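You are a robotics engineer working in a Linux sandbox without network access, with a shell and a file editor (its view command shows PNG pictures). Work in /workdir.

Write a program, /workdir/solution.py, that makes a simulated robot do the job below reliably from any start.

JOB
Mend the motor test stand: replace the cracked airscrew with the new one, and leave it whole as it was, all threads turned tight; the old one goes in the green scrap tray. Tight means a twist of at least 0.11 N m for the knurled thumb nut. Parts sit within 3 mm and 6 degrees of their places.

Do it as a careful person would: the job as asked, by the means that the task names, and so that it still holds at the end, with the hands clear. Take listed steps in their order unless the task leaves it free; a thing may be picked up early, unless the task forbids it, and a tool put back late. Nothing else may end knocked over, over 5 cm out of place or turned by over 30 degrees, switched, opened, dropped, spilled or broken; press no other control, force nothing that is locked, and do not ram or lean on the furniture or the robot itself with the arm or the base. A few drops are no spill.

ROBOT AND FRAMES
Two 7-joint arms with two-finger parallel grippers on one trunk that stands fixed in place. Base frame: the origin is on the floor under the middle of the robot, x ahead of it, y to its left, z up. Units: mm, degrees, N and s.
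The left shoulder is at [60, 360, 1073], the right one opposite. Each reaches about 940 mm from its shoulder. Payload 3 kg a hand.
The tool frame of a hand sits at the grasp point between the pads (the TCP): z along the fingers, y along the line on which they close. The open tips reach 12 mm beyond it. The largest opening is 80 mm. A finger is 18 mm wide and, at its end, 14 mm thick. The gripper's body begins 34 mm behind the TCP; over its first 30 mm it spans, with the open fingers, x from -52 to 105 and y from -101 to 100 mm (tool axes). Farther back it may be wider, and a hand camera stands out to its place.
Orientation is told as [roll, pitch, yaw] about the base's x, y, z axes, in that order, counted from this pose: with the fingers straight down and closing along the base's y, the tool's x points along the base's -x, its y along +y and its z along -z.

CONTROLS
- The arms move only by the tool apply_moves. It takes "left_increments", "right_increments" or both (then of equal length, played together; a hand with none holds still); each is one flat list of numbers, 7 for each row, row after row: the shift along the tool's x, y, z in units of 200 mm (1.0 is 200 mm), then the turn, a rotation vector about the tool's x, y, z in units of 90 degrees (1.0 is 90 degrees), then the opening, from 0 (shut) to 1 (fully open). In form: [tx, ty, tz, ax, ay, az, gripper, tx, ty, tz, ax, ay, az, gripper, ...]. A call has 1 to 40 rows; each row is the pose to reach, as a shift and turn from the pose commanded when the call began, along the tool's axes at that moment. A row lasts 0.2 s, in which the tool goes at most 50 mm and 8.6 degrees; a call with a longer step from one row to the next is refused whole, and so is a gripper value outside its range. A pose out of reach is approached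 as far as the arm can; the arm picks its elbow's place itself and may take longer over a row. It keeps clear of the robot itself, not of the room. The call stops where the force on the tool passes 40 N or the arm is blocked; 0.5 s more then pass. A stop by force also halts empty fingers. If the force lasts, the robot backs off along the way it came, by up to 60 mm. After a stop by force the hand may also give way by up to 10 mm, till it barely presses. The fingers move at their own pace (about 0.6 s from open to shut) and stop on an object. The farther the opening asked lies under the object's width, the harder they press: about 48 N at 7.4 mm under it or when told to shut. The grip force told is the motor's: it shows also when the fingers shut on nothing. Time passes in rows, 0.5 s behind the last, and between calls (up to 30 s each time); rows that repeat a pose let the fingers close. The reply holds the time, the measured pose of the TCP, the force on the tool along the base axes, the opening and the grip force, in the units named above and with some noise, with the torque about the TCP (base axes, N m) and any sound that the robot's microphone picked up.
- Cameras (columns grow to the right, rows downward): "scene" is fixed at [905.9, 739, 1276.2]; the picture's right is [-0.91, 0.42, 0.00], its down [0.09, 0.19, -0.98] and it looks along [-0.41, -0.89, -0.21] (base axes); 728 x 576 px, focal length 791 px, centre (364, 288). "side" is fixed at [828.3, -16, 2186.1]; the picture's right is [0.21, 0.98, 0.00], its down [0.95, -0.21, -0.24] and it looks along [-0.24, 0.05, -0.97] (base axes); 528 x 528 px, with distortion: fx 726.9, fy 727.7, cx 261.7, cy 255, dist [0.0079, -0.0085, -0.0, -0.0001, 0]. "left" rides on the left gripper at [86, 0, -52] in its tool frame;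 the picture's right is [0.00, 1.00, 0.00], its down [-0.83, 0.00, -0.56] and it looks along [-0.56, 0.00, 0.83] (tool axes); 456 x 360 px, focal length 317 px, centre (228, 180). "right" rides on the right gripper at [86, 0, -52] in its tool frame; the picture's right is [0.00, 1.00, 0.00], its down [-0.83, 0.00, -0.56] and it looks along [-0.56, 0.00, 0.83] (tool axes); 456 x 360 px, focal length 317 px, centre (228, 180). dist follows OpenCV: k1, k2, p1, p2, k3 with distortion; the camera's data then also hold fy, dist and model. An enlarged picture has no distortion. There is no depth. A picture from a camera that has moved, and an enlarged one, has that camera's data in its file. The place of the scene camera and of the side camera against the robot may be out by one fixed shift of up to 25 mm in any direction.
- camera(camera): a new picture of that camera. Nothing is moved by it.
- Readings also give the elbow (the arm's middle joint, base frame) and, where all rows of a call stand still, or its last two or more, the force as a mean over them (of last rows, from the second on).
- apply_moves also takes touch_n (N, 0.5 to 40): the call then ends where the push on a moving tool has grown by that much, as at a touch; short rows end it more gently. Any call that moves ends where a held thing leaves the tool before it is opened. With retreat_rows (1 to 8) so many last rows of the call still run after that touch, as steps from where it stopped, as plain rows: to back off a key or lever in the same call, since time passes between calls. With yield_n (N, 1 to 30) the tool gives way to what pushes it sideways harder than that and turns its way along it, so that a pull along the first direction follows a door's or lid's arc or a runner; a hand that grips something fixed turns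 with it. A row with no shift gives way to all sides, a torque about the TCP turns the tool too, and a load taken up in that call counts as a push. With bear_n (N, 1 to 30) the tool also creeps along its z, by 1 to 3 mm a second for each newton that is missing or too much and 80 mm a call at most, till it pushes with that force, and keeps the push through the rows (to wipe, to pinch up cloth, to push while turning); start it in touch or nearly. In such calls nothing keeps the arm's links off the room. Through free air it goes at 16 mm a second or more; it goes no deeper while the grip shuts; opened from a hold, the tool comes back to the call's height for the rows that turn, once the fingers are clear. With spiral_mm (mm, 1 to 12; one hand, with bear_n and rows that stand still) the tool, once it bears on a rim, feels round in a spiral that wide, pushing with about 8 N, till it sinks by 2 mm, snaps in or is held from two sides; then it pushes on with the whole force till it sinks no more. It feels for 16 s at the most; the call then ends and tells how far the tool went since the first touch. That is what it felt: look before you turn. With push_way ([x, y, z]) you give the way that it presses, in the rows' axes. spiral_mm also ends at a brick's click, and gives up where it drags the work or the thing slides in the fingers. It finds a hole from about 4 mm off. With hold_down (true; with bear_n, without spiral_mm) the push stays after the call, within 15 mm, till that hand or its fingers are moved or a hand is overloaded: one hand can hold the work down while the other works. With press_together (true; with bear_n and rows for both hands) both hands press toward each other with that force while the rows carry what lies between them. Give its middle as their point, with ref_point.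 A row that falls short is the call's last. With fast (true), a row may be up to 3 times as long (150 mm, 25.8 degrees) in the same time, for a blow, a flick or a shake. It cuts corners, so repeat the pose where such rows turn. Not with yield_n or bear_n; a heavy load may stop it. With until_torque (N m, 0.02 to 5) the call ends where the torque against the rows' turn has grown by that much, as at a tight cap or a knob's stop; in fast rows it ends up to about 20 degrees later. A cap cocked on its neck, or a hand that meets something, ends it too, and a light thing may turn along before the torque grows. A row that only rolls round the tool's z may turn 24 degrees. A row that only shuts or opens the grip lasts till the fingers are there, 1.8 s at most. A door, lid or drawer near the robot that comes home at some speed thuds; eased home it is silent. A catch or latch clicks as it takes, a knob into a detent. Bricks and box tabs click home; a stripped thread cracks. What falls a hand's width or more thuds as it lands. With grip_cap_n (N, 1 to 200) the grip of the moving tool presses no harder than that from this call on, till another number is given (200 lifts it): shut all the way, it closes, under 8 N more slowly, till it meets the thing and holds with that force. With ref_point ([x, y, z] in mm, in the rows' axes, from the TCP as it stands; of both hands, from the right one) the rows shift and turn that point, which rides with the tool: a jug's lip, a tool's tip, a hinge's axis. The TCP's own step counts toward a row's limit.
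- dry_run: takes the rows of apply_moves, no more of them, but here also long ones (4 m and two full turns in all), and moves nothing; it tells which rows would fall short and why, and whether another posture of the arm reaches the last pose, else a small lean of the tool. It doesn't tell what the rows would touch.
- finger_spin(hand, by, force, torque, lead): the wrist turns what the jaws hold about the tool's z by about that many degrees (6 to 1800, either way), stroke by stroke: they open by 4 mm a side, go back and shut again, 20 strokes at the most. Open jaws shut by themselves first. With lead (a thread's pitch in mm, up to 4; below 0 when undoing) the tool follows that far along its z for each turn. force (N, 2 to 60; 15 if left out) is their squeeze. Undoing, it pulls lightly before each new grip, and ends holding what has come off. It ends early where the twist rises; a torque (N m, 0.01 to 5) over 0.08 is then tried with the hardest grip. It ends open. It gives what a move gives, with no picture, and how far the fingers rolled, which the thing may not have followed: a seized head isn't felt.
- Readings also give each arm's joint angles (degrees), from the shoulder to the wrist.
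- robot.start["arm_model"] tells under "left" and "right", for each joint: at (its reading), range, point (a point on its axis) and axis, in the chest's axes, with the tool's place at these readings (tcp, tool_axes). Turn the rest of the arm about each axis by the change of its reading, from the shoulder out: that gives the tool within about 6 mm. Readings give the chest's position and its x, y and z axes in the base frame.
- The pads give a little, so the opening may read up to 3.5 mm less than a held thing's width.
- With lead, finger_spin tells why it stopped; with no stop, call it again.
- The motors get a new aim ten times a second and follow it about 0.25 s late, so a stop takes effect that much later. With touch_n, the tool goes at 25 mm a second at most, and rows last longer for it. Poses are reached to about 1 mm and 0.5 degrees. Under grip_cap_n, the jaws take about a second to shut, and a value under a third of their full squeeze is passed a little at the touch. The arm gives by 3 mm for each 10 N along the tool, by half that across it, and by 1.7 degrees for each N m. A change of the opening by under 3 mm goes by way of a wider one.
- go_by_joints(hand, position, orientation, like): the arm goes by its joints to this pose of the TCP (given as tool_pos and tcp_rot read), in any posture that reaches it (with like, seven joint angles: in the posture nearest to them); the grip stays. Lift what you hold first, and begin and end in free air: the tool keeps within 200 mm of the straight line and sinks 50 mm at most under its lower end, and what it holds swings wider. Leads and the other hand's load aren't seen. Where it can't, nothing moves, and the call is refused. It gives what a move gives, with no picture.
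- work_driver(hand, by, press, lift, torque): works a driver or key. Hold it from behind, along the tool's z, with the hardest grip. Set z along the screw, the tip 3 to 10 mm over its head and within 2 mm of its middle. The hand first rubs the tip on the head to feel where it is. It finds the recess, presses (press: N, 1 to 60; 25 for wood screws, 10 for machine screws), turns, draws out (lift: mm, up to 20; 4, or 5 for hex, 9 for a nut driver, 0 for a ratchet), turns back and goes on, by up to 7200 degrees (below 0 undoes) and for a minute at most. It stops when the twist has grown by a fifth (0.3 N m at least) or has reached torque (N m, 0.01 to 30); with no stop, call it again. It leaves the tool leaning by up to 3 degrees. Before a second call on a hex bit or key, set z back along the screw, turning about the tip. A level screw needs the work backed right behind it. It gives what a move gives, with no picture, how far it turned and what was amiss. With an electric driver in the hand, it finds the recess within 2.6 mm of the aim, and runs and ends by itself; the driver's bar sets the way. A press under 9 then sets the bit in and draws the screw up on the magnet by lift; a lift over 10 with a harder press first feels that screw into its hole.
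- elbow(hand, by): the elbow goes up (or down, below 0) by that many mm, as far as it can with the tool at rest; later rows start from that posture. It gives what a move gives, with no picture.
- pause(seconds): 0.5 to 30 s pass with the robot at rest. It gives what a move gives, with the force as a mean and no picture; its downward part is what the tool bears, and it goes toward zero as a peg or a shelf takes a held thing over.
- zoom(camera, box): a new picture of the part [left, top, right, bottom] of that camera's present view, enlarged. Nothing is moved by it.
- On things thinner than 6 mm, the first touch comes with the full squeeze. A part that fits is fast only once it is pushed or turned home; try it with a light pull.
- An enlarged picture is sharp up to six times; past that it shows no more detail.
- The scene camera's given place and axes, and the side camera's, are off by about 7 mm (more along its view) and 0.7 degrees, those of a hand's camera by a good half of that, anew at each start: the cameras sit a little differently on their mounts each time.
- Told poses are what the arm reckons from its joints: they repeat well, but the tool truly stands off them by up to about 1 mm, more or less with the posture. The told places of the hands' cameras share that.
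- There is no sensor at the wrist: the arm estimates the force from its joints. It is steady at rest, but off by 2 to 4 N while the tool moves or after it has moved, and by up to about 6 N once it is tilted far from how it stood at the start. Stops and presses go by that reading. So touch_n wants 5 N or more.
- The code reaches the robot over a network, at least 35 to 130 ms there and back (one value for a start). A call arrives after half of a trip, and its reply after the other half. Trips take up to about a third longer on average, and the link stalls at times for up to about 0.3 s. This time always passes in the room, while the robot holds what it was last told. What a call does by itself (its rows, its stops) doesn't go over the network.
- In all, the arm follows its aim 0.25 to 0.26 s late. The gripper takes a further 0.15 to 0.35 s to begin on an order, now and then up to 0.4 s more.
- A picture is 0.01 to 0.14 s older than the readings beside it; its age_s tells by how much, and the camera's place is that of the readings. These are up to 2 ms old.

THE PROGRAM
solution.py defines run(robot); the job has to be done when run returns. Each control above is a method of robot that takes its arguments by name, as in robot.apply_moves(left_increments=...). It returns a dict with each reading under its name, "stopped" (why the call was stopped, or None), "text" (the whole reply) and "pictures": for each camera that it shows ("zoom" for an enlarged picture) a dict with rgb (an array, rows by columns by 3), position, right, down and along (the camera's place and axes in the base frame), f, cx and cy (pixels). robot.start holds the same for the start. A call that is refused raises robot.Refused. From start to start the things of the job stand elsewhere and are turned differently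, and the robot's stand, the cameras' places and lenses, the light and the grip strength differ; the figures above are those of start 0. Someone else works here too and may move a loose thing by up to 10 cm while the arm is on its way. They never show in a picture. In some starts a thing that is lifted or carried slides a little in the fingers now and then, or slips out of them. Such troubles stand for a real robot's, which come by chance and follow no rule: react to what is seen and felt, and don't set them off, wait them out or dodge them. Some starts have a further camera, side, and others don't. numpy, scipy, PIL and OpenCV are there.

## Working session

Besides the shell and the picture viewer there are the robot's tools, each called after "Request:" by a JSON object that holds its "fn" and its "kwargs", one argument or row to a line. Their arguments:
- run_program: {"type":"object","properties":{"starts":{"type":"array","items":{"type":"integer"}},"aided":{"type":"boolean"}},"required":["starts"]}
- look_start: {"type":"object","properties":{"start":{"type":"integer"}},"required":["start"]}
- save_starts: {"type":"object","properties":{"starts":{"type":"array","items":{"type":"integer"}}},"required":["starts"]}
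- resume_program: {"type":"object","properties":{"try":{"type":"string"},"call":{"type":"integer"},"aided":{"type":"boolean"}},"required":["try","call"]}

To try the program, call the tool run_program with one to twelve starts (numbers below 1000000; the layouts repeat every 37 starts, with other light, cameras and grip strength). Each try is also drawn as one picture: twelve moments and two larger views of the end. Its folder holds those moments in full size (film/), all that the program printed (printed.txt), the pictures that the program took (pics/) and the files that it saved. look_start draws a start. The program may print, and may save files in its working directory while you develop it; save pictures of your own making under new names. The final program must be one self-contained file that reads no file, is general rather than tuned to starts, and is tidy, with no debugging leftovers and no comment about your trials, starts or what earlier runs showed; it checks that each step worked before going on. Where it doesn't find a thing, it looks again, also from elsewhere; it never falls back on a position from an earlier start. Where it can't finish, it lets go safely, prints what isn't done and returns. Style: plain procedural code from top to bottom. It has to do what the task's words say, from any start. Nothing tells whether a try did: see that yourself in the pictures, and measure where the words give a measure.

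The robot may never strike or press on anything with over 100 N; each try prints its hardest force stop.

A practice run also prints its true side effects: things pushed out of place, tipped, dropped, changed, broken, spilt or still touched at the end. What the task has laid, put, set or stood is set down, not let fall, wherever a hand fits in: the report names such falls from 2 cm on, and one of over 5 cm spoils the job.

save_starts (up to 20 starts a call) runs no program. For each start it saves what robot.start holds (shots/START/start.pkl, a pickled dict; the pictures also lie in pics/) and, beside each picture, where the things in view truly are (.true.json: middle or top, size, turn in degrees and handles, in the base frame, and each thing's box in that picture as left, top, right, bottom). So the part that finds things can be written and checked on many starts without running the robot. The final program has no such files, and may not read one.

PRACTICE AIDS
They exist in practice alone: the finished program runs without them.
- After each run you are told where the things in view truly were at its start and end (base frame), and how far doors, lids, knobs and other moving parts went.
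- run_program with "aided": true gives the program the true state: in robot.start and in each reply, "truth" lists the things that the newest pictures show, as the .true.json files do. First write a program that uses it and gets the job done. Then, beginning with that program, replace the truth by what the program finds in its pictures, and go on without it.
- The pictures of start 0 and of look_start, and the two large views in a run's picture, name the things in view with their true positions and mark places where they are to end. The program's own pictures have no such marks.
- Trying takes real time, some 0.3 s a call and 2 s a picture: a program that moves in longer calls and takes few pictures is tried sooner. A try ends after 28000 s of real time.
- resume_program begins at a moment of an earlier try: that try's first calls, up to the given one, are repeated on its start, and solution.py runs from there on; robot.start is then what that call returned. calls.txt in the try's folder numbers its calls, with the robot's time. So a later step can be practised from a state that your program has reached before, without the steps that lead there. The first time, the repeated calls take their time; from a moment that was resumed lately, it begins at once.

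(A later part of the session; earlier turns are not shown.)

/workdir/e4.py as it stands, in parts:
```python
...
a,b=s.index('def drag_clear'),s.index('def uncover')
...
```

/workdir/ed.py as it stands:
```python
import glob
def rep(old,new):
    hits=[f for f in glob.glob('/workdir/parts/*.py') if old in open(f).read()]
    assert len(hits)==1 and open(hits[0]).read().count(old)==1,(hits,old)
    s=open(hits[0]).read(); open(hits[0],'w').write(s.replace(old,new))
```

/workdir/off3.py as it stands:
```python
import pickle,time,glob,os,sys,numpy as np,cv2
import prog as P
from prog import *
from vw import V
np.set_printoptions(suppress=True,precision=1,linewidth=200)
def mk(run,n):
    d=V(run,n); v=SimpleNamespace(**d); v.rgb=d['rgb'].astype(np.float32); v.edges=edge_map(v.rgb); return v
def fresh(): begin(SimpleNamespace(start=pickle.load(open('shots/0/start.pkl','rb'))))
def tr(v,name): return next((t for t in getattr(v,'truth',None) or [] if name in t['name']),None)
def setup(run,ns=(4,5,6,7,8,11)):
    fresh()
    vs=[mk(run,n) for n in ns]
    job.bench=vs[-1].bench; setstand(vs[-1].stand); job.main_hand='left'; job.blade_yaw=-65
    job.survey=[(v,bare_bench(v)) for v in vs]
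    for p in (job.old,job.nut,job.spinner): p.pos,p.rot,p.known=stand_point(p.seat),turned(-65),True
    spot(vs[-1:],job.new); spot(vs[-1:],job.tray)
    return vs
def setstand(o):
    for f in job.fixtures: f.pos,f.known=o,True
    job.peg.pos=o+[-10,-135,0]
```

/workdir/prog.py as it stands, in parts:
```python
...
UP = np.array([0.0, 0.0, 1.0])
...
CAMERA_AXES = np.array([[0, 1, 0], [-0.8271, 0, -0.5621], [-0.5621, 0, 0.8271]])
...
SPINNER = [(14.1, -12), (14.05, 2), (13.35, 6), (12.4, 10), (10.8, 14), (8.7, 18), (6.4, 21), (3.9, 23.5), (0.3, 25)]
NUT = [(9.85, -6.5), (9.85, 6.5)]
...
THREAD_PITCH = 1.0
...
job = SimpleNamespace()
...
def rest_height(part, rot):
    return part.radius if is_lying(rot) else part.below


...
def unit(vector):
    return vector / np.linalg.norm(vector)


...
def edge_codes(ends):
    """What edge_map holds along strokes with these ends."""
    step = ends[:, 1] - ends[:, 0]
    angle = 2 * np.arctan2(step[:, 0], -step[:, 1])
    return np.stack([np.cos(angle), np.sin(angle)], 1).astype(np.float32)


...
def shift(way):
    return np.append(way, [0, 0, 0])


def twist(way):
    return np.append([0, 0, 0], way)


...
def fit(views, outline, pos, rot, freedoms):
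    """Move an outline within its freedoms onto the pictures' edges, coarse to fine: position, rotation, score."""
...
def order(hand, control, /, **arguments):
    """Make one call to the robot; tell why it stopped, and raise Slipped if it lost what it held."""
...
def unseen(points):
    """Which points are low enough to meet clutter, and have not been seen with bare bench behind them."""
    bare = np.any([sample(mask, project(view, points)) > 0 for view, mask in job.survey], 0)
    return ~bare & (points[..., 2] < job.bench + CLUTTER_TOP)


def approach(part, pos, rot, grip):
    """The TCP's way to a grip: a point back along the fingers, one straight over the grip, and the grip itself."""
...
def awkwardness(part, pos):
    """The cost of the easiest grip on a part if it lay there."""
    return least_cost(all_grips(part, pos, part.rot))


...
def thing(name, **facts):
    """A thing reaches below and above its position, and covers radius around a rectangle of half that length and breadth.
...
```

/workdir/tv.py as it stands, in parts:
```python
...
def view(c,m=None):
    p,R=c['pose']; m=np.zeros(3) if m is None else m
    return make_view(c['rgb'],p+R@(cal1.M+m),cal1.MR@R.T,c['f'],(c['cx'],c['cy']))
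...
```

```bash
cd /workdir; python3 - <<'E'
from ed import rep
rep('''    if upright:
        offset = spots''','''    if not part.length:
        offset = spots''')
E
cat parts/*.py > prog.py; awk 'length>120{print FILENAME":"FNR": "length}' parts/*.py | wc -l; awk 'length>120{print $0}' parts/*.py; python3 - <<'E'
import ast,re
src=open('/workdir/prog.py').read(); t=ast.parse(src)
names=[n.name for n in t.body if isinstance(n,(ast.FunctionDef,ast.ClassDef))]+[x.id for n in t.body if isinstance(n,ast.Assign) for y in n.targets for x in ast.walk(y) if isinstance(x,ast.Name)]
print('unused',[n for n in names if len(re.findall(r'\b%s\b'%n,src))<2])
import builtins
g=set(names)|set(dir(builtins))|{'np','cv2','itertools','SimpleNamespace','ndimage','Rotation'}
for f in t.body:
    if isinstance(f,ast.FunctionDef):
        st={x.id for x in ast.walk(f) if isinstance(x,ast.Name) and isinstance(x.ctx,ast.Store)}|{a.arg for x in ast.walk(f) if isinstance(x,ast.arguments) for a in x.args+x.posonlyargs+[y for y in (x.vararg,x.kwarg) if y]+x.kwonlyargs}|{x.name for x in ast.walk(f) if isinstance(x,ast.ExceptHandler)}
        ld={x.id for x in ast.walk(f) if isinstance(x,ast.Name) and isinstance(x.ctx,ast.Load)}
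        u=st-ld-{'_',None}; m=ld-st-g; sh=st&set(names)
        if u or m or sh: print(f.name,'unused',u,'missing',m,'shadows',sh)
E
```

```text
20
HAND_FRONT = np.array([(x, y, z) for x, z in [(-26, -55), (-17, -34), (17, -34), (26, -55)] for y in range(-100, 101, 20)]
                      + [(x, y, z) for x, z in [(-53, -46), (50, -70), (75, -64), (100, -51), (113, -73)] for y in (-18, 0, 18)])
    tips = (part.pos + np.outer([-1, 1], (part.length + part.radius - 1) * part.rot[:, 0]) - job.tray.pos) @ job.tray.rot
    return SimpleNamespace(rgb=rgb, edges=edge_map(rgb), eye=pos + rot @ job.arms[hand].camera, axes=CAMERA_AXES @ rot.T,
    return SimpleNamespace(edges=view.edges, pixels=pixels.astype(np.float32), codes=edge_codes(ends[inside]), flows=flows)
    """Where a nut or spinner may be: on the shaft, or behind a patch of its colour on the bench or on top of the post."""
    """Go along straight legs, each (end, mm a row) or (end, mm a row, yaw, pitch); tell why the arm stopped, if it did."""
        seen, _, score = fit([view], lambda eye: outline, pos, rot, [shift(way) for way in view.axes * [[11], [11], [22]]])
                freedoms = [shift(2 * view.axes[0]), shift(2 * view.axes[1]), shift(25 * unit(pos - view.eye)), twist(8 * UP)]
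    for hand, x, y in [('left', 520, 110), ('left', 600, 40), ('right', 520, -200), ('left', 520, 380), ('left', 660, 150)]:
        seen, seen_rot, score = fit([view], stand_outline, pos, rot, [shift(way) for way in slack * np.eye(3)] + [twist(4 * UP)])
    """Pick a part up so that it can go to the goal, and return the plan; None if it has only been brought nearer to that."""
            slides.append((awkwardness(part, path[-1]) + brushing + 2 * unseen(path)[-1] + distance / 50, distance * way))
    """Press the shut fingers on a hemmed-in airscrew's hub and slide it to where they fit round; False if that is no help."""
    """Turn the held airscrew over: the other hand pinches a blade and twists it half round between the opened fingers."""
    stop = order(hand, 'finger_spin', hand=hand, by=by, force=force, torque=torque, lead=float(np.sign(by) * THREAD_PITCH))
    """A thing reaches below and above its position, and covers radius around a rectangle of half that length and breadth.
    usual = dict(length=0, breadth=0, below=0, above=0, seat=0, tilts=(0,), period=180, pos=None, rot=np.eye(3), known=False, laid=False)
    job.spinner = thing('spinner', outline=spinner_outline, guesses=round_guesses, colour=is_red, profile=SPINNER, least_score=0.36,
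    job.nut = thing('thumb nut', outline=nut_outline, guesses=round_guesses, colour=is_brass, profile=NUT, least_score=0.3,
unused []
tray_outline unused {'eye'} missing set() shadows set()
free_places unused set() missing set() shadows {'spot'}
calibrate_camera unused {'eye'} missing set() shadows set()
drag_clear unused {'back'} missing set() shadows set()
```

```bash
cd /workdir; python3 - <<'E'
from ed import rep
rep('''HAND_FRONT = np.array([(x, y, z) for x, z in [(-26, -55), (-17, -34), (17, -34), (26, -55)] for y in range(-100, 101, 20)]
                      + [(x, y, z) for x, z in [(-53, -46), (50, -70), (75, -64), (100, -51), (113, -73)] for y in (-18, 0, 18)])
''','''BODY_EDGES = [(-26, -55), (-17, -34), (17, -34), (26, -55)]     # x and z in the tool frame
MOUNT_EDGES = [(-53, -46), (50, -70), (75, -64), (100, -51), (113, -73)]
HAND_FRONT = np.array([(x, y, z) for x, z in BODY_EDGES for y in range(-100, 101, 20)]
                      + [(x, y, z) for x, z in MOUNT_EDGES for y in (-18, 0, 18)])
''')
rep('''    tips = (part.pos + np.outer([-1, 1], (part.length + part.radius - 1) * part.rot[:, 0]) - job.tray.pos) @ job.tray.rot
    return (np.abs(tips) < [108, 34, 18]).all()''','''    tips = part.pos + np.outer([-1, 1], (part.length + part.radius - 1) * part.rot[:, 0])
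    return (np.abs((tips - job.tray.pos) @ job.tray.rot) < [108, 34, 18]).all()''')
rep('''eye=pos + rot @ job.arms[hand].camera, axes=CAMERA_AXES @ rot.T,
                           f=picture['f'], centre=np.array([picture['cx'], picture['cy']]) - 0.5)''','''eye=pos + rot @ job.arms[hand].camera, f=picture['f'],
                           axes=CAMERA_AXES @ rot.T, centre=np.array([picture['cx'], picture['cy']]) - 0.5)''')
rep('''    return SimpleNamespace(edges=view.edges, pixels=pixels.astype(np.float32), codes=edge_codes(ends[inside]), flows=flows)''',
'''    return SimpleNamespace(edges=view.edges, pixels=np.float32(pixels), codes=edge_codes(ends[inside]), flows=flows)''')
rep("on the shaft, or behind a patch of its colour on the bench or on top of the post.","on the shaft, or behind a patch of its colour on the bench or on the post.")
rep("Go along straight legs, each (end, mm a row) or (end, mm a row, yaw, pitch); tell why the arm stopped, if it did.","Go along straight legs, each (end, mm a row) or (end, mm a row, yaw, pitch); tell why the arm stopped, if so.")
rep('''        seen, _, score = fit([view], lambda eye: outline, pos, rot, [shift(way) for way in view.axes * [[11], [11], [22]]])
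''','''        freedoms = [shift(way) for way in view.axes * [[11], [11], [22]]]
        seen, _, score = fit([view], lambda eye: outline, pos, rot, freedoms)
''')
rep('''                freedoms = [shift(2 * view.axes[0]), shift(2 * view.axes[1]), shift(25 * unit(pos - view.eye)), twist(8 * UP)]
''','''                freedoms = [shift(way) for way in (*2 * view.axes[:2], 25 * unit(pos - view.eye))] + [twist(8 * UP)]
''')
rep('''    for hand, x, y in [('left', 520, 110), ('left', 600, 40), ('right', 520, -200), ('left', 520, 380), ('left', 660, 150)]:
''','''    for x, y in [(520, 110), (600, 40), (520, -200), (520, 380), (660, 150)]:
        hand = 'left' if y > 0 else 'right'
''')
rep('''        seen, seen_rot, score = fit([view], stand_outline, pos, rot, [shift(way) for way in slack * np.eye(3)] + [twist(4 * UP)])
''','''        freedoms = [shift(way) for way in slack * np.eye(3)] + [twist(4 * UP)]
        seen, seen_rot, score = fit([view], stand_outline, pos, rot, freedoms)
''')
rep("Pick a part up so that it can go to the goal, and return the plan; None if it has only been brought nearer to that.","Pick a part up so that it can go to the goal, and return the plan; None if it has only been made easier.")
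rep('''            slides.append((awkwardness(part, path[-1]) + brushing + 2 * unseen(path)[-1] + distance / 50, distance * way))
''','''            cost = awkwardness(part, path[-1]) + brushing + 2 * unseen(path)[-1] + distance / 50
            slides.append((cost, distance * way))
''')
rep("Press the shut fingers on a hemmed-in airscrew's hub and slide it to where they fit round; False if that is no help.","Press the shut fingers on a hemmed-in airscrew's hub and slide it clear; False if that is no help.")
rep("Turn the held airscrew over: the other hand pinches a blade and twists it half round between the opened fingers.","Turn the held airscrew over: the other hand pinches a blade and twists it round between the opened fingers.")
rep('''    stop = order(hand, 'finger_spin', hand=hand, by=by, force=force, torque=torque, lead=float(np.sign(by) * THREAD_PITCH))
''','''    lead = THREAD_PITCH if by > 0 else -THREAD_PITCH
    stop = order(hand, 'finger_spin', hand=hand, by=by, force=force, torque=torque, lead=lead)
''')
rep('''    """A thing reaches below and above its position, and covers radius around a rectangle of half that length and breadth.

    A part rests at one of its tilts, may be held at any of its leans, and serves as well when pitched by its period.
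    """
    usual = dict(length=0, breadth=0, below=0, above=0, seat=0, tilts=(0,), period=180, pos=None, rot=np.eye(3), known=False, laid=False)
''','''    """The record of a thing.

    It reaches below and above its position, and sideways by radius from a rectangle that extends by
    length and breadth each way.  A part rests at one of its tilts, may be held at any of its leans,
    serves as well when pitched by its period, and is on the shaft when within play of its seat.
    """
    usual = dict(length=0, breadth=0, below=0, above=0, seat=0, tilts=(0,), period=180,
                 pos=None, rot=np.eye(3), known=False, laid=False)
''')
rep('''colour=is_red, profile=SPINNER, least_score=0.36,
                        radius=14,''','''colour=is_red, profile=SPINNER,
                        least_score=0.36, radius=14,''')
rep('''colour=is_brass, profile=NUT, least_score=0.3,
                    radius=10,''','''colour=is_brass, profile=NUT,
                    least_score=0.3, radius=10,''')
rep('''        places += [(cost, spot + rest_height(part, rot) * UP, rot) for cost, spot in zip(costs[free], spots[free])]''',
'''        places += [(cost, pos + rest_height(part, rot) * UP, rot) for cost, pos in zip(costs[free], spots[free])]''')
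rep('''        back, over, point = approach(top,''','''        _, over, point = approach(top,''')
rep('''    job.old, job.new = thing('cracked airscrew', shade=0.5, **airscrew), thing('new airscrew', shade=1.05, **airscrew)
''','''    job.old = thing('cracked airscrew', shade=0.5, **airscrew)
    job.new = thing('new airscrew', shade=1.05, **airscrew)
''')
E
cat parts/*.py > prog.py; awk 'length>120' prog.py; cp prog.py solution.py; python3 -c "import solution"; python3 o4.py 8 | cut -c1-200; rm -rf parts_v3c; cp -r parts parts_v3c
```

```text
8 [760 155] l [  86 -209] [ 50 110] [ 20 160] [ l y-65 p0>y-90 p0 c0.0 [-120 -180] 90 ] r y90 p20>y181 p20 c2.4 | l y0 p0>y-65 p0 c1.1 | l y-80 p0>y-80 p0 c0.0 | l y-155 p0>y-155 p0 c0.1 | 11.4
```

Request:
{"fn": "run_program", "kwargs": {
  "starts": [135,136,137,138,139,140,141,142,143,144,145,146]
}}

```text
start 135: the program ran to its end; ended at 1505 s after 254 calls; force stops 0; side effects: none; picture: runs/036_start135/film.png
truly, at the start (base frame, mm): new airscrew middle [700.0, -80.0, 890.0], turned 0.0 degrees; spinner middle [710.0, 55.0, 998.0], turned -90.0 degrees; cracked airscrew middle [710.0, 55.0, 971.0], turned -65.0 degrees; green scrap tray top [786.0, -178.0, 872.0], turned -95.0 degrees; stick cell middle [635.0, 260.0, 906.0], turned -90.0 degrees; stick cell middle [635.0, 292.0, 906.0], turned 0.0 degrees; stick cell middle [635.0, 324.0, 906.0], turned -90.0 degrees; stick cell middle [635.0, 356.0, 906.0], turned 90.0 degrees; stick cell middle [635.0, 388.0, 906.0], turned 0.0 degrees; stick cell middle [635.0, 420.0, 906.0], turned -90.0 degrees; field pack plug middle [635.0, 456.0, 900.0], turned -90.0 degrees
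truly, at the end (base frame, mm): new airscrew middle [710.0, 55.0, 971.0], turned -65.0 degrees; spinner middle [710.0, 55.0, 998.0], turned -108.0 degrees; cracked airscrew middle [776.0, -183.0, 877.0], turned -5.0 degrees; green scrap tray top [786.0, -180.0, 872.0], turned -95.0 degrees; stick cell middle [635.0, 420.0, 906.0], turned -90.0 degrees; stick cell middle [635.0, 388.0, 906.0], turned 0.0 degrees; field pack plug middle [635.0, 456.0, 900.0], turned -90.0 degrees; stick cell middle [635.0, 356.0, 906.0], turned 90.0 degrees; balance plug middle [635.0, 490.0, 897.0], turned -90.0 degrees; stick cell middle [635.0, 324.0, 906.0], turned -90.0 degrees; balance lead middle [636.0, 538.0, 894.0]; stick cell middle [635.0, 292.0, 906.0], turned 0.0 degrees; field pack lead middle [668.0, 486.0, 903.0]; field pack middle [765.0, 555.0, 882.0], turned 180.0 degrees
truly, parts that move: temperature dial turns from 0 (shut) to 240 (open) degrees: 0 at the start, 0 to 0 on the way, 0 at the end; fume fan switch turns from -12 (shut) to 12 (open) degrees: -12 at the start, -12 to -12 on the way, -12 at the end; fan rotor turns from 0 (shut) to 360 (open) degrees: 0 at the start, 0 to 0 on the way, 0 at the end
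The thumb nut slipped from the fingers.
The stand is mended.

start 136: the program ran to its end; ended at 685 s after 142 calls; force stops 0; side effects: none; picture: runs/036_start136/film.png
truly, at the start (base frame, mm): new airscrew middle [750.0, -30.0, 890.0], turned 0.0 degrees; spinner middle [760.0, 105.0, 998.0], turned -90.0 degrees; cracked airscrew middle [760.0, 105.0, 971.0], turned -65.0 degrees; green scrap tray top [784.0, -117.0, 872.0], turned -89.0 degrees; stick cell middle [685.0, 310.0, 906.0], turned -90.0 degrees; stick cell middle [685.0, 342.0, 906.0], turned 0.0 degrees; stick cell middle [685.0, 374.0, 906.0], turned -90.0 degrees; stick cell middle [685.0, 406.0, 906.0], turned 90.0 degrees; stick cell middle [685.0, 438.0, 906.0], turned 0.0 degrees
truly, at the end (base frame, mm): new airscrew middle [760.0, 105.0, 971.0], turned -65.0 degrees; spinner middle [760.0, 105.0, 998.0], turned -88.0 degrees; cracked airscrew middle [786.0, -122.0, 877.0], turned -177.0 degrees; green scrap tray top [784.0, -120.0, 872.0], turned -88.0 degrees; stick cell middle [685.0, 438.0, 906.0], turned 0.0 degrees; stick cell middle [685.0, 406.0, 906.0], turned 90.0 degrees; stick cell middle [685.0, 470.0, 906.0], turned -90.0 degrees; stick cell middle [685.0, 374.0, 906.0], turned -90.0 degrees; stick cell middle [685.0, 342.0, 906.0], turned 0.0 degrees; field pack plug middle [685.0, 506.0, 900.0], turned -90.0 degrees; stick cell middle [685.0, 310.0, 906.0], turned -90.0 degrees; balance plug middle [685.0, 540.0, 897.0], turned -90.0 degrees; balance lead middle [686.0, 588.0, 894.0]; field pack lead middle [718.0, 536.0, 903.0]
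truly, parts that move: fume fan switch turns from -12 (shut) to 12 (open) degrees: -12 at the start, -12 to -12 on the way, -12 at the end; fan rotor turns from 0 (shut) to 360 (open) degrees: 0 at the start, 0 to 0 on the way, 0 at the end
The stand is mended.

start 137: the program ran to its end; ended at 1679 s after 256 calls; force stops 0; side effects: none; picture: runs/036_start137/film.png
truly, at the start (base frame, mm): new airscrew middle [650.0, 20.0, 890.0], turned 0.0 degrees; spinner middle [660.0, 155.0, 998.0], turned -90.0 degrees; cracked airscrew middle [660.0, 155.0, 971.0], turned -65.0 degrees; green scrap tray top [739.0, -86.0, 872.0], turned -94.0 degrees; stick cell middle [585.0, 360.0, 906.0], turned -90.0 degrees; stick cell middle [585.0, 392.0, 906.0], turned 0.0 degrees; stick cell middle [585.0, 424.0, 906.0], turned -90.0 degrees; stick cell middle [585.0, 456.0, 906.0], turned 90.0 degrees; stick cell middle [585.0, 488.0, 906.0], turned 0.0 degrees; stick cell middle [585.0, 520.0, 906.0], turned -90.0 degrees
truly, at the end (base frame, mm): new airscrew middle [660.0, 154.0, 971.0], turned -64.0 degrees; knurled thumb nut middle [660.0, 155.0, 984.0], turned -117.0 degrees; spinner middle [661.0, 405.0, 880.0], turned 41.0 degrees; cracked airscrew middle [740.0, -88.0, 877.0], turned -3.0 degrees; green scrap tray top [739.0, -86.0, 872.0], turned -94.0 degrees; stick cell middle [585.0, 456.0, 906.0], turned 91.0 degrees; stick cell middle [587.0, 424.0, 906.0], turned -90.0 degrees; stick cell middle [585.0, 392.0, 906.0], turned 0.0 degrees; stick cell middle [585.0, 488.0, 906.0], turned 0.0 degrees; stick cell middle [585.0, 360.0, 906.0], turned -90.0 degrees; stick cell middle [585.0, 520.0, 906.0], turned -90.0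 degrees; field pack plug middle [585.0, 556.0, 900.0], turned -90.0 degrees; field pack lead middle [618.0, 586.0, 903.0]; balance lead middle [586.0, 638.0, 894.0]; field pack middle [715.0, 655.0, 882.0], turned 180.0 degrees; nut driver middle [805.0, 470.0, 877.0], turned 180.0 degrees
truly, parts that move: temperature dial turns from 0 (shut) to 240 (open) degrees: 0 at the start, 0 to 0 on the way, 0 at the end; fume fan switch turns from -12 (shut) to 12 (open) degrees: -12 at the start, -12 to -12 on the way, -12 at the end; fan rotor turns from 0 (shut) to 360 (open) degrees: 0 at the start, 0 to 0 on the way, 0 at the end
The spinner slipped from the fingers.
Stopped: it did not work in 24 goes. Not done: push the spinner on.

start 138: the program ran to its end; ended at 608 s after 121 calls; force stops 0; side effects: none; picture: runs/036_start138/film.png
truly, at the start (base frame, mm): new airscrew middle [650.0, 20.0, 890.0], turned 0.0 degrees; spinner middle [660.0, 155.0, 998.0], turned -90.0 degrees; cracked airscrew middle [660.0, 155.0, 971.0], turned -65.0 degrees; green scrap tray top [637.0, -74.0, 872.0], turned -105.0 degrees; stick cell middle [585.0, 360.0, 906.0], turned -90.0 degrees; stick cell middle [585.0, 392.0, 906.0], turned 0.0 degrees; stick cell middle [585.0, 424.0, 906.0], turned -90.0 degrees; stick cell middle [585.0, 456.0, 906.0], turned 90.0 degrees; scrap tray middle [637.0, -74.0, 880.0], turned -105.0 degrees; stick cell middle [585.0, 488.0, 906.0], turned 0.0 degrees; stick cell middle [585.0, 520.0, 906.0], turned -90.0 degrees; brass wool ball middle [820.0, 160.0, 888.0], turned -90.0 degrees
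truly, at the end (base frame, mm): new airscrew middle [660.0, 155.0, 971.0], turned -65.0 degrees; spinner middle [660.0, 155.0, 998.0], turned -90.0 degrees; cracked airscrew middle [635.0, -76.0, 877.0], turned -14.0 degrees; green scrap tray top [637.0, -75.0, 872.0], turned -105.0 degrees; stick cell middle [585.0, 424.0, 906.0], turned -90.0 degrees; stick cell middle [585.0, 456.0, 906.0], turned 90.0 degrees; stick cell middle [585.0, 392.0, 906.0], turned 0.0 degrees; stick cell middle [585.0, 488.0, 906.0], turned 0.0 degrees; stick cell middle [585.0, 360.0, 906.0], turned -90.0 degrees; stick cell middle [585.0, 520.0, 906.0], turned -90.0 degrees; field pack plug middle [585.0, 556.0, 900.0], turned -90.0 degrees; balance plug middle [585.0, 590.0, 897.0], turned -90.0 degrees; field pack lead middle [618.0, 586.0, 903.0]; balance lead middle [586.0, 638.0, 894.0]; field pack middle [715.0, 655.0, 882.0], turned 180.0 degrees; nut driver middle [805.0, 470.0, 877.0], turned 180.0 degrees
truly, parts that move: temperature dial turns from 0 (shut) to 240 (open) degrees: 0 at the start, 0 to 0 on the way, 0 at the end; fume fan switch turns from -12 (shut) to 12 (open) degrees: -12 at the start, -12 to -12 on the way, -12 at the end; fan rotor turns from 0 (shut) to 360 (open) degrees: 0 at the start, 0 to 0 on the way, 0 at the end; top steel drawer cabinet drawer slides from 0 (shut) to 315 (open) mm: 0 at the start, 0 to 0 on the way, 0 at the end
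The stand is mended.

start 139: the program ran to its end; ended at 632 s after 127 calls; force stops 0; side effects: none; picture: runs/036_start139/film.png
truly, at the start (base frame, mm): new airscrew middle [700.0, -80.0, 890.0], turned 0.0 degrees; spinner middle [710.0, 55.0, 998.0], turned -90.0 degrees; cracked airscrew middle [710.0, 55.0, 971.0], turned -65.0 degrees; green scrap tray top [779.0, -171.0, 872.0], turned -101.0 degrees; stick cell middle [635.0, 260.0, 906.0], turned -90.0 degrees; stick cell middle [635.0, 292.0, 906.0], turned 0.0 degrees; stick cell middle [635.0, 324.0, 906.0], turned -90.0 degrees; stick cell middle [635.0, 356.0, 906.0], turned 90.0 degrees; stick cell middle [635.0, 388.0, 906.0], turned 0.0 degrees; stick cell middle [635.0, 420.0, 906.0], turned -90.0 degrees; brass wool ball middle [870.0, 60.0, 888.0], turned -90.0 degrees; speed controller board middle [890.0, 240.0, 882.0], turned -90.0 degrees; field pack plug middle [635.0, 456.0, 900.0], turned -90.0 degrees; scrap tray middle [779.0, -171.0, 880.0], turned -101.0 degrees
truly, at the end (base frame, mm): new airscrew middle [710.0, 55.0, 971.0], turned -65.0 degrees; spinner middle [710.0, 55.0, 998.0], turned -87.0 degrees; cracked airscrew middle [780.0, -172.0, 877.0], turned -10.0 degrees; green scrap tray top [779.0, -171.0, 872.0], turned -101.0 degrees; stick cell middle [635.0, 420.0, 906.0], turned -90.0 degrees; stick cell middle [635.0, 388.0, 906.0], turned 0.0 degrees; field pack plug middle [635.0, 456.0, 900.0], turned -90.0 degrees; stick cell middle [635.0, 356.0, 906.0], turned 90.0 degrees; balance plug middle [635.0, 490.0, 897.0], turned -90.0 degrees; stick cell middle [635.0, 324.0, 906.0], turned -90.0 degrees; balance lead middle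 [636.0, 538.0, 894.0]; stick cell middle [635.0, 292.0, 906.0], turned 0.0 degrees; field pack lead middle [668.0, 486.0, 903.0]; stick cell middle [635.0, 260.0, 906.0], turned -90.0 degrees; field pack middle [765.0, 555.0, 882.0], turned 180.0 degrees
truly, parts that move: temperature dial turns from 0 (shut) to 240 (open) degrees: 0 at the start, 0 to 0 on the way, 0 at the end; fume fan switch turns from -12 (shut) to 12 (open) degrees: -12 at the start, -12 to -12 on the way, -12 at the end
The stand is mended.

start 140: the program ran to its end; ended at 656 s after 139 calls; force stops 0; side effects: none; picture: runs/036_start140/film.png
truly, at the start (base frame, mm): new airscrew middle [750.0, -80.0, 890.0], turned 0.0 degrees; spinner middle [760.0, 55.0, 998.0], turned -90.0 degrees; cracked airscrew middle [760.0, 55.0, 971.0], turned -65.0 degrees; green scrap tray top [809.0, -164.0, 872.0], turned -99.0 degrees; stick cell middle [685.0, 260.0, 906.0], turned -90.0 degrees; stick cell middle [685.0, 292.0, 906.0], turned 0.0 degrees; stick cell middle [685.0, 324.0, 906.0], turned -90.0 degrees; stick cell middle [685.0, 356.0, 906.0], turned 90.0 degrees; stick cell middle [685.0, 388.0, 906.0], turned 0.0 degrees; stick cell middle [685.0, 420.0, 906.0], turned -90.0 degrees; field pack plug middle [685.0, 456.0, 900.0], turned -90.0 degrees
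truly, at the end (base frame, mm): new airscrew middle [760.0, 55.0, 971.0], turned -65.0 degrees; spinner middle [760.0, 55.0, 998.0], turned -89.0 degrees; cracked airscrew middle [812.0, -163.0, 877.0], turned -9.0 degrees; green scrap tray top [809.0, -163.0, 872.0], turned -99.0 degrees; stick cell middle [685.0, 420.0, 906.0], turned -90.0 degrees; stick cell middle [685.0, 388.0, 906.0], turned 0.0 degrees; field pack plug middle [685.0, 456.0, 900.0], turned -90.0 degrees; stick cell middle [685.0, 356.0, 906.0], turned 90.0 degrees; balance plug middle [685.0, 490.0, 897.0], turned -90.0 degrees; stick cell middle [685.0, 324.0, 906.0], turned -90.0 degrees; balance lead middle [686.0, 538.0, 894.0]; stick cell middle [685.0, 292.0, 906.0], turned 0.0 degrees; field pack lead middle [718.0, 486.0, 903.0]; stick cell middle [685.0, 260.0, 906.0], turned -90.0 degrees
truly, parts that move: fume fan switch turns from -12 (shut) to 12 (open) degrees: -12 at the start, -12 to -12 on the way, -12 at the end; fan rotor turns from 0 (shut) to 360 (open) degrees: 0 at the start, 0 to 0 on the way, 0 at the end
The stand is mended.

start 141: the program ran to its end; ended at 654 s after 133 calls; force stops 0; side effects: none; picture: runs/036_start141/film.png
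truly, at the start (base frame, mm): new airscrew middle [650.0, -80.0, 890.0], turned 0.0 degrees; spinner middle [660.0, 55.0, 998.0], turned -90.0 degrees; cracked airscrew middle [660.0, 55.0, 971.0], turned -65.0 degrees; green scrap tray top [678.0, -175.0, 872.0], turned -102.0 degrees; stick cell middle [585.0, 260.0, 906.0], turned -90.0 degrees; stick cell middle [585.0, 292.0, 906.0], turned 0.0 degrees; stick cell middle [585.0, 324.0, 906.0], turned -90.0 degrees; stick cell middle [585.0, 356.0, 906.0], turned 90.0 degrees; stick cell middle [585.0, 388.0, 906.0], turned 0.0 degrees; stick cell middle [585.0, 420.0, 906.0], turned -90.0 degrees; field pack plug middle [585.0, 456.0, 900.0], turned -90.0 degrees; scrap tray middle [678.0, -175.0, 880.0], turned -102.0 degrees; field pack lead middle [618.0, 486.0, 903.0]; speed controller board middle [840.0, 240.0, 882.0], turned -90.0 degrees; balance plug middle [585.0, 490.0, 897.0], turned -90.0 degrees
truly, at the end (base frame, mm): new airscrew middle [660.0, 55.0, 971.0], turned -65.0 degrees; spinner middle [660.0, 55.0, 998.0], turned -91.0 degrees; cracked airscrew middle [666.0, -175.0, 877.0], turned -12.0 degrees; green scrap tray top [678.0, -175.0, 872.0], turned -102.0 degrees; stick cell middle [585.0, 420.0, 906.0], turned -90.0 degrees; stick cell middle [585.0, 388.0, 906.0], turned 0.0 degrees; field pack plug middle [585.0, 456.0, 900.0], turned -90.0 degrees; stick cell middle [585.0, 356.0, 906.0], turned 90.0 degrees; balance plug middle [585.0, 490.0, 897.0], turned -90.0 degrees; stick cell middle [585.0, 324.0, 906.0], turned -90.0 degrees; field pack lead middle [618.0, 486.0, 903.0]; balance lead middle [586.0, 538.0, 894.0]; stick cell middle [585.0, 292.0, 906.0], turned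 0.0 degrees; stick cell middle [585.0, 260.0, 906.0], turned -90.0 degrees; field pack middle [715.0, 555.0, 882.0], turned 180.0 degrees; scrap tray middle [678.0, -175.0, 880.0], turned -102.0 degrees
truly, parts that move: temperature dial turns from 0 (shut) to 240 (open) degrees: 0 at the start, 0 to 0 on the way, 0 at the end; fume fan switch turns from -12 (shut) to 12 (open) degrees: -12 at the start, -12 to -12 on the way, -12 at the end; fan rotor turns from 0 (shut) to 360 (open) degrees: 0 at the start, 0 to 0 on the way, 0 at the end
The thumb nut slipped from the fingers.
The stand is mended.

start 142: the program ran to its end; ended at 640 s after 122 calls; force stops 0; side effects: none; picture: runs/036_start142/film.png
truly, at the start (base frame, mm): new airscrew middle [700.0, 70.0, 890.0], turned 0.0 degrees; spinner middle [710.0, 205.0, 998.0], turned -90.0 degrees; cracked airscrew middle [710.0, 205.0, 971.0], turned -65.0 degrees; green scrap tray top [752.0, -32.0, 872.0], turned -83.0 degrees; stick cell middle [635.0, 410.0, 906.0], turned -90.0 degrees; stick cell middle [635.0, 442.0, 906.0], turned 0.0 degrees; stick cell middle [635.0, 474.0, 906.0], turned -90.0 degrees
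truly, at the end (base frame, mm): new airscrew middle [710.0, 205.0, 971.0], turned -66.0 degrees; spinner middle [710.0, 205.0, 998.0], turned -69.0 degrees; cracked airscrew middle [751.0, -32.0, 877.0], turned 7.0 degrees; green scrap tray top [752.0, -32.0, 872.0], turned -83.0 degrees; stick cell middle [635.0, 442.0, 906.0], turned 0.0 degrees; stick cell middle [635.0, 410.0, 906.0], turned -90.0 degrees; stick cell middle [635.0, 474.0, 906.0], turned -90.0 degrees; stick cell middle [635.0, 506.0, 906.0], turned 90.0 degrees; stick cell middle [635.0, 538.0, 906.0], turned 0.0 degrees; stick cell middle [635.0, 570.0, 906.0], turned -90.0 degrees; field pack plug middle [635.0, 606.0, 900.0], turned -90.0 degrees; balance plug middle [635.0, 640.0, 897.0], turned -90.0 degrees; field pack lead middle [668.0, 636.0, 903.0]; balance lead middle [636.0, 688.0, 894.0]
truly, parts that move: temperature dial turns from 0 (shut) to 240 (open) degrees: 0 at the start, 0 to 0 on the way, 0 at the end; fume fan switch turns from -12 (shut) to 12 (open) degrees: -12 at the start, -12 to -12 on the way, -12 at the end; fan rotor turns from 0 (shut) to 360 (open) degrees: 0 at the start, 0 to 0 on the way, 0 at the end; top steel drawer cabinet drawer slides from 0 (shut) to 315 (open) mm: 0 at the start, 0 to 0 on the way, 0 at the end
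The stand is mended.

start 143: the program ran to its end; ended at 631 s after 126 calls; force stops 0; side effects: none; picture: runs/036_start143/film.png
truly, at the start (base frame, mm): new airscrew middle [700.0, -130.0, 890.0], turned 0.0 degrees; spinner middle [710.0, 5.0, 998.0], turned -90.0 degrees; cracked airscrew middle [710.0, 5.0, 971.0], turned -65.0 degrees; green scrap tray top [800.0, -221.0, 872.0], turned -97.0 degrees; stick cell middle [635.0, 210.0, 906.0], turned -90.0 degrees; stick cell middle [635.0, 242.0, 906.0], turned 0.0 degrees; stick cell middle [635.0, 274.0, 906.0], turned -90.0 degrees; stick cell middle [635.0, 306.0, 906.0], turned 90.0 degrees; stick cell middle [635.0, 338.0, 906.0], turned 0.0 degrees; stick cell middle [635.0, 370.0, 906.0], turned -90.0 degrees; field pack plug middle [635.0, 406.0, 900.0], turned -90.0 degrees; balance plug middle [635.0, 440.0, 897.0], turned -90.0 degrees; field pack lead middle [668.0, 436.0, 903.0]
truly, at the end (base frame, mm): new airscrew middle [710.0, 5.0, 971.0], turned -65.0 degrees; spinner middle [710.0, 5.0, 998.0], turned -82.0 degrees; cracked airscrew middle [800.0, -223.0, 877.0], turned -7.0 degrees; green scrap tray top [800.0, -221.0, 872.0], turned -97.0 degrees; stick cell middle [635.0, 338.0, 906.0], turned 0.0 degrees; balance lead middle [636.0, 488.0, 894.0]; stick cell middle [635.0, 306.0, 906.0], turned 90.0 degrees; field pack lead middle [668.0, 436.0, 903.0]; stick cell middle [635.0, 242.0, 906.0], turned 0.0 degrees; stick cell middle [635.0, 210.0, 906.0], turned -90.0 degrees; field pack middle [765.0, 505.0, 882.0], turned 180.0 degrees
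truly, parts that move: temperature dial turns from 0 (shut) to 240 (open) degrees: 0 at the start, 0 to 0 on the way, 0 at the end; fan rotor turns from 0 (shut) to 360 (open) degrees: 0 at the start, 0 to 0 on the way, 0 at the end; pitch stick turns from 0 (shut) to 27 (open) degrees: -0 at the start, -0 to -0 on the way, -0 at the end; roll gimbal turns from 0 (shut) to 25 (open) degrees: 0 at the start, 0 to 0 on the way, 0 at the end; soldering station switch turns from -12 (shut) to 12 (open) degrees: -12 at the start, -12 to -12 on the way, -12 at the end; fume fan switch turns from -12 (shut) to 12 (open) degrees: -12 at the start, -12 to -12 on the way, -12 at the end
The stand is mended.

start 144: the program ran to its end; ended at 680 s after 145 calls; force stops 0; side effects: none; picture: runs/036_start144/film.png
truly, at the start (base frame, mm): new airscrew middle [650.0, -30.0, 890.0], turned 0.0 degrees; spinner middle [660.0, 105.0, 998.0], turned -90.0 degrees; cracked airscrew middle [660.0, 105.0, 971.0], turned -65.0 degrees; green scrap tray top [699.0, -131.0, 872.0], turned -97.0 degrees; stick cell middle [585.0, 310.0, 906.0], turned -90.0 degrees; stick cell middle [585.0, 342.0, 906.0], turned 0.0 degrees; scrap tray middle [699.0, -131.0, 880.0], turned -97.0 degrees; stick cell middle [585.0, 374.0, 906.0], turned -90.0 degrees; stick cell middle [585.0, 406.0, 906.0], turned 90.0 degrees; stick cell middle [585.0, 438.0, 906.0], turned 0.0 degrees; brass wool ball middle [820.0, 110.0, 888.0], turned -90.0 degrees; stick cell middle [585.0, 470.0, 906.0], turned -90.0 degrees; speed controller board middle [840.0, 290.0, 882.0], turned -90.0 degrees
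truly, at the end (base frame, mm): new airscrew middle [660.0, 105.0, 971.0], turned 116.0 degrees; spinner middle [660.0, 105.0, 998.0], turned -81.0 degrees; cracked airscrew middle [696.0, -133.0, 877.0], turned -7.0 degrees; green scrap tray top [699.0, -131.0, 872.0], turned -97.0 degrees; stick cell middle [585.0, 438.0, 906.0], turned 0.0 degrees; stick cell middle [585.0, 406.0, 906.0], turned 90.0 degrees; stick cell middle [585.0, 470.0, 906.0], turned -90.0 degrees; stick cell middle [585.0, 374.0, 906.0], turned -90.0 degrees; stick cell middle [585.0, 342.0, 906.0], turned 0.0 degrees; stick cell middle [585.0, 310.0, 906.0], turned -90.0 degrees; nut driver middle [805.0, 420.0, 877.0], turned 180.0 degrees
truly, parts that move: fume fan switch turns from -12 (shut) to 12 (open) degrees: -12 at the start, -12 to -12 on the way, -12 at the end; fan rotor turns from 0 (shut) to 360 (open) degrees: 0 at the start, 0 to 0 on the way, 0 at the end
The new airscrew slipped from the fingers.
The stand is mended.

start 145: the program ran to its end; ended at 363 s after 137 calls; force stops 21, the hardest at 62 N; side effects: test nut is still touched; picture: runs/036_start145/film.png
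truly, at the start (base frame, mm): new airscrew middle [700.0, -130.0, 890.0], turned 0.0 degrees; spinner middle [710.0, 5.0, 998.0], turned -90.0 degrees; cracked airscrew middle [710.0, 5.0, 971.0], turned -65.0 degrees; green scrap tray top [668.0, -221.0, 872.0], turned 77.0 degrees; stick cell middle [635.0, 210.0, 906.0], turned -90.0 degrees; stick cell middle [635.0, 242.0, 906.0], turned 0.0 degrees; stick cell middle [635.0, 274.0, 906.0], turned -90.0 degrees; stick cell middle [635.0, 306.0, 906.0], turned 90.0 degrees; scrap tray middle [668.0, -221.0, 880.0], turned 77.0 degrees; stick cell middle [635.0, 338.0, 906.0], turned 0.0 degrees; stick cell middle [635.0, 370.0, 906.0], turned -90.0 degrees
truly, at the end (base frame, mm): new airscrew middle [700.0, -130.0, 890.0], turned 0.0 degrees; knurled thumb nut middle [710.0, 5.0, 985.0], turned 150.0 degrees; spinner middle [750.0, 121.0, 886.0], turned -90.0 degrees; cracked airscrew middle [710.0, 5.0, 971.0], turned 135.0 degrees; green scrap tray top [668.0, -221.0, 872.0], turned 77.0 degrees; brass wool ball middle [870.0, 10.0, 888.0], turned -90.0 degrees; stick cell middle [635.0, 210.0, 906.0], turned -90.0 degrees; scrap tray middle [668.0, -221.0, 880.0], turned 77.0 degrees; stick cell middle [635.0, 242.0, 906.0], turned 0.0 degrees; soldering iron stand middle [935.0, 10.0, 889.0], turned -90.0 degrees; soldering iron middle [949.0, 10.0, 907.0], turned -90.0 degrees; solder reel middle [950.0, 95.0, 880.0], turned -90.0 degrees; field pack plug middle [635.0, 406.0, 900.0], turned -90.0 degrees; balance plug middle [635.0, 440.0, 897.0], turned -90.0 degrees; stick cell middle [635.0, 370.0, 906.0], turned -90.0 degrees; speed controller board middle [890.0, 190.0, 882.0], turned -90.0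 degrees
truly, parts that move: temperature dial turns from 0 (shut) to 240 (open) degrees: 0 at the start, 0 to 0 on the way, 0 at the end
opped in row 3 (right hand): the force on the tool passed its limit at 41 N (the readings are from after the stop); the commanded pose is now the measured one.
Trying another way: the right arm was stopped: stopped in row 12 (right hand): the force on the tool passed its limit at 40 N (the readings are from after the stop); the commanded pose is now the measured one.
Trying another way: the right arm was stopped: stopped in row 2 (right hand): the force on the tool passed its limit at 40 N (the readings are from after the stop); the commanded pose is now the measured one.
Trying another way: the right arm was stopped: stopped in row 18 (right hand): the force on the tool passed its limit at 48 N (the readings are from after the stop); the commanded pose is now the measured one.
Trying another way: the right arm was stopped: stopped in row 16 (right hand): the force on the tool passed its limit at 44 N (the readings are from after the stop); the commanded pose is now the measured one.
The cracked airscrew slipped from the fingers.
Trying another way: the right arm was stopped: stopped in row 7 (right hand): the force on the tool passed its limit at 40 N (the readings are from after the stop); the commanded pose is now the measured one.
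Trying another way: the right arm was stopped: stopped in row 4 (right hand): the force on the tool passed its limit at 47 N (the readings are from after the stop); the commanded pose is now the measured one.
Trying another way: the right arm was stopped: stopped in row 8 (right hand): the force on the tool passed its limit at 40 N (the readings are from after the stop); the commanded pose is now the measured one.
Trying another way: the right arm was stopped: stopped in row 7 (right hand): the force on the tool passed its limit at 40 N (the readings are from after the stop); the commanded pose is now the measured one.
Stopped: it did not work in 24 goes. Not done: lay the cracked airscrew in the scrap tray; fit the new airscrew; screw the thumb nut tight; push the spinner on.
The right hand could not set its load down: the right arm was stopped: stopped in row 11 (right hand): the force on the tool passed its limit at 47 N (the readings are from after the stop); the commanded pose is now the measured one
The right hand could not withdraw: the right arm was stopped: stopped in row 25 (right hand): the force on the tool passed its limit at 41 N (the readings are from after the stop); the commanded pose is now the measured one

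start 146: the program ran to its end; ended at 622 s after 122 calls; force stops 0; side effects: none; picture: runs/036_start146/film.png
truly, at the start (base frame, mm): new airscrew middle [650.0, -30.0, 890.0], turned 0.0 degrees; spinner middle [660.0, 105.0, 998.0], turned -90.0 degrees; cracked airscrew middle [660.0, 105.0, 971.0], turned -65.0 degrees; green scrap tray top [637.0, -146.0, 872.0], turned -86.0 degrees; stick cell middle [585.0, 310.0, 906.0], turned -90.0 degrees; stick cell middle [585.0, 342.0, 906.0], turned 0.0 degrees; stick cell middle [585.0, 374.0, 906.0], turned -90.0 degrees; stick cell middle [585.0, 406.0, 906.0], turned 90.0 degrees; stick cell middle [585.0, 438.0, 906.0], turned 0.0 degrees; stick cell middle [585.0, 470.0, 906.0], turned -90.0 degrees; field pack plug middle [585.0, 506.0, 900.0], turned -90.0 degrees; balance plug middle [585.0, 540.0, 897.0], turned -90.0 degrees; field pack lead middle [618.0, 536.0, 903.0]
truly, at the end (base frame, mm): new airscrew middle [660.0, 105.0, 971.0], turned -65.0 degrees; spinner middle [660.0, 105.0, 998.0], turned -89.0 degrees; cracked airscrew middle [633.0, -147.0, 877.0], turned 3.0 degrees; green scrap tray top [637.0, -146.0, 872.0], turned -86.0 degrees; stick cell middle [585.0, 438.0, 906.0], turned 0.0 degrees; stick cell middle [585.0, 406.0, 906.0], turned 90.0 degrees; stick cell middle [585.0, 470.0, 906.0], turned -90.0 degrees; stick cell middle [585.0, 374.0, 906.0], turned -90.0 degrees; stick cell middle [585.0, 342.0, 906.0], turned 0.0 degrees; field pack plug middle [585.0, 506.0, 900.0], turned -90.0 degrees; stick cell middle [585.0, 310.0, 906.0], turned -90.0 degrees; balance plug middle [585.0, 540.0, 897.0], turned -90.0 degrees; field pack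 lead middle [618.0, 536.0, 903.0]; balance lead middle [586.0, 588.0, 894.0]; field pack middle [715.0, 605.0, 882.0], turned 180.0 degrees; scrap tray middle [637.0, -146.0, 880.0], turned -86.0 degrees
truly, parts that move: fume fan switch turns from -12 (shut) to 12 (open) degrees: -12 at the start, -12 to -12 on the way, -12 at the end; fan rotor turns from 0 (shut) to 360 (open) degrees: 0 at the start, 0 to 0 on the way, 0 at the end
The stand is mended.
```

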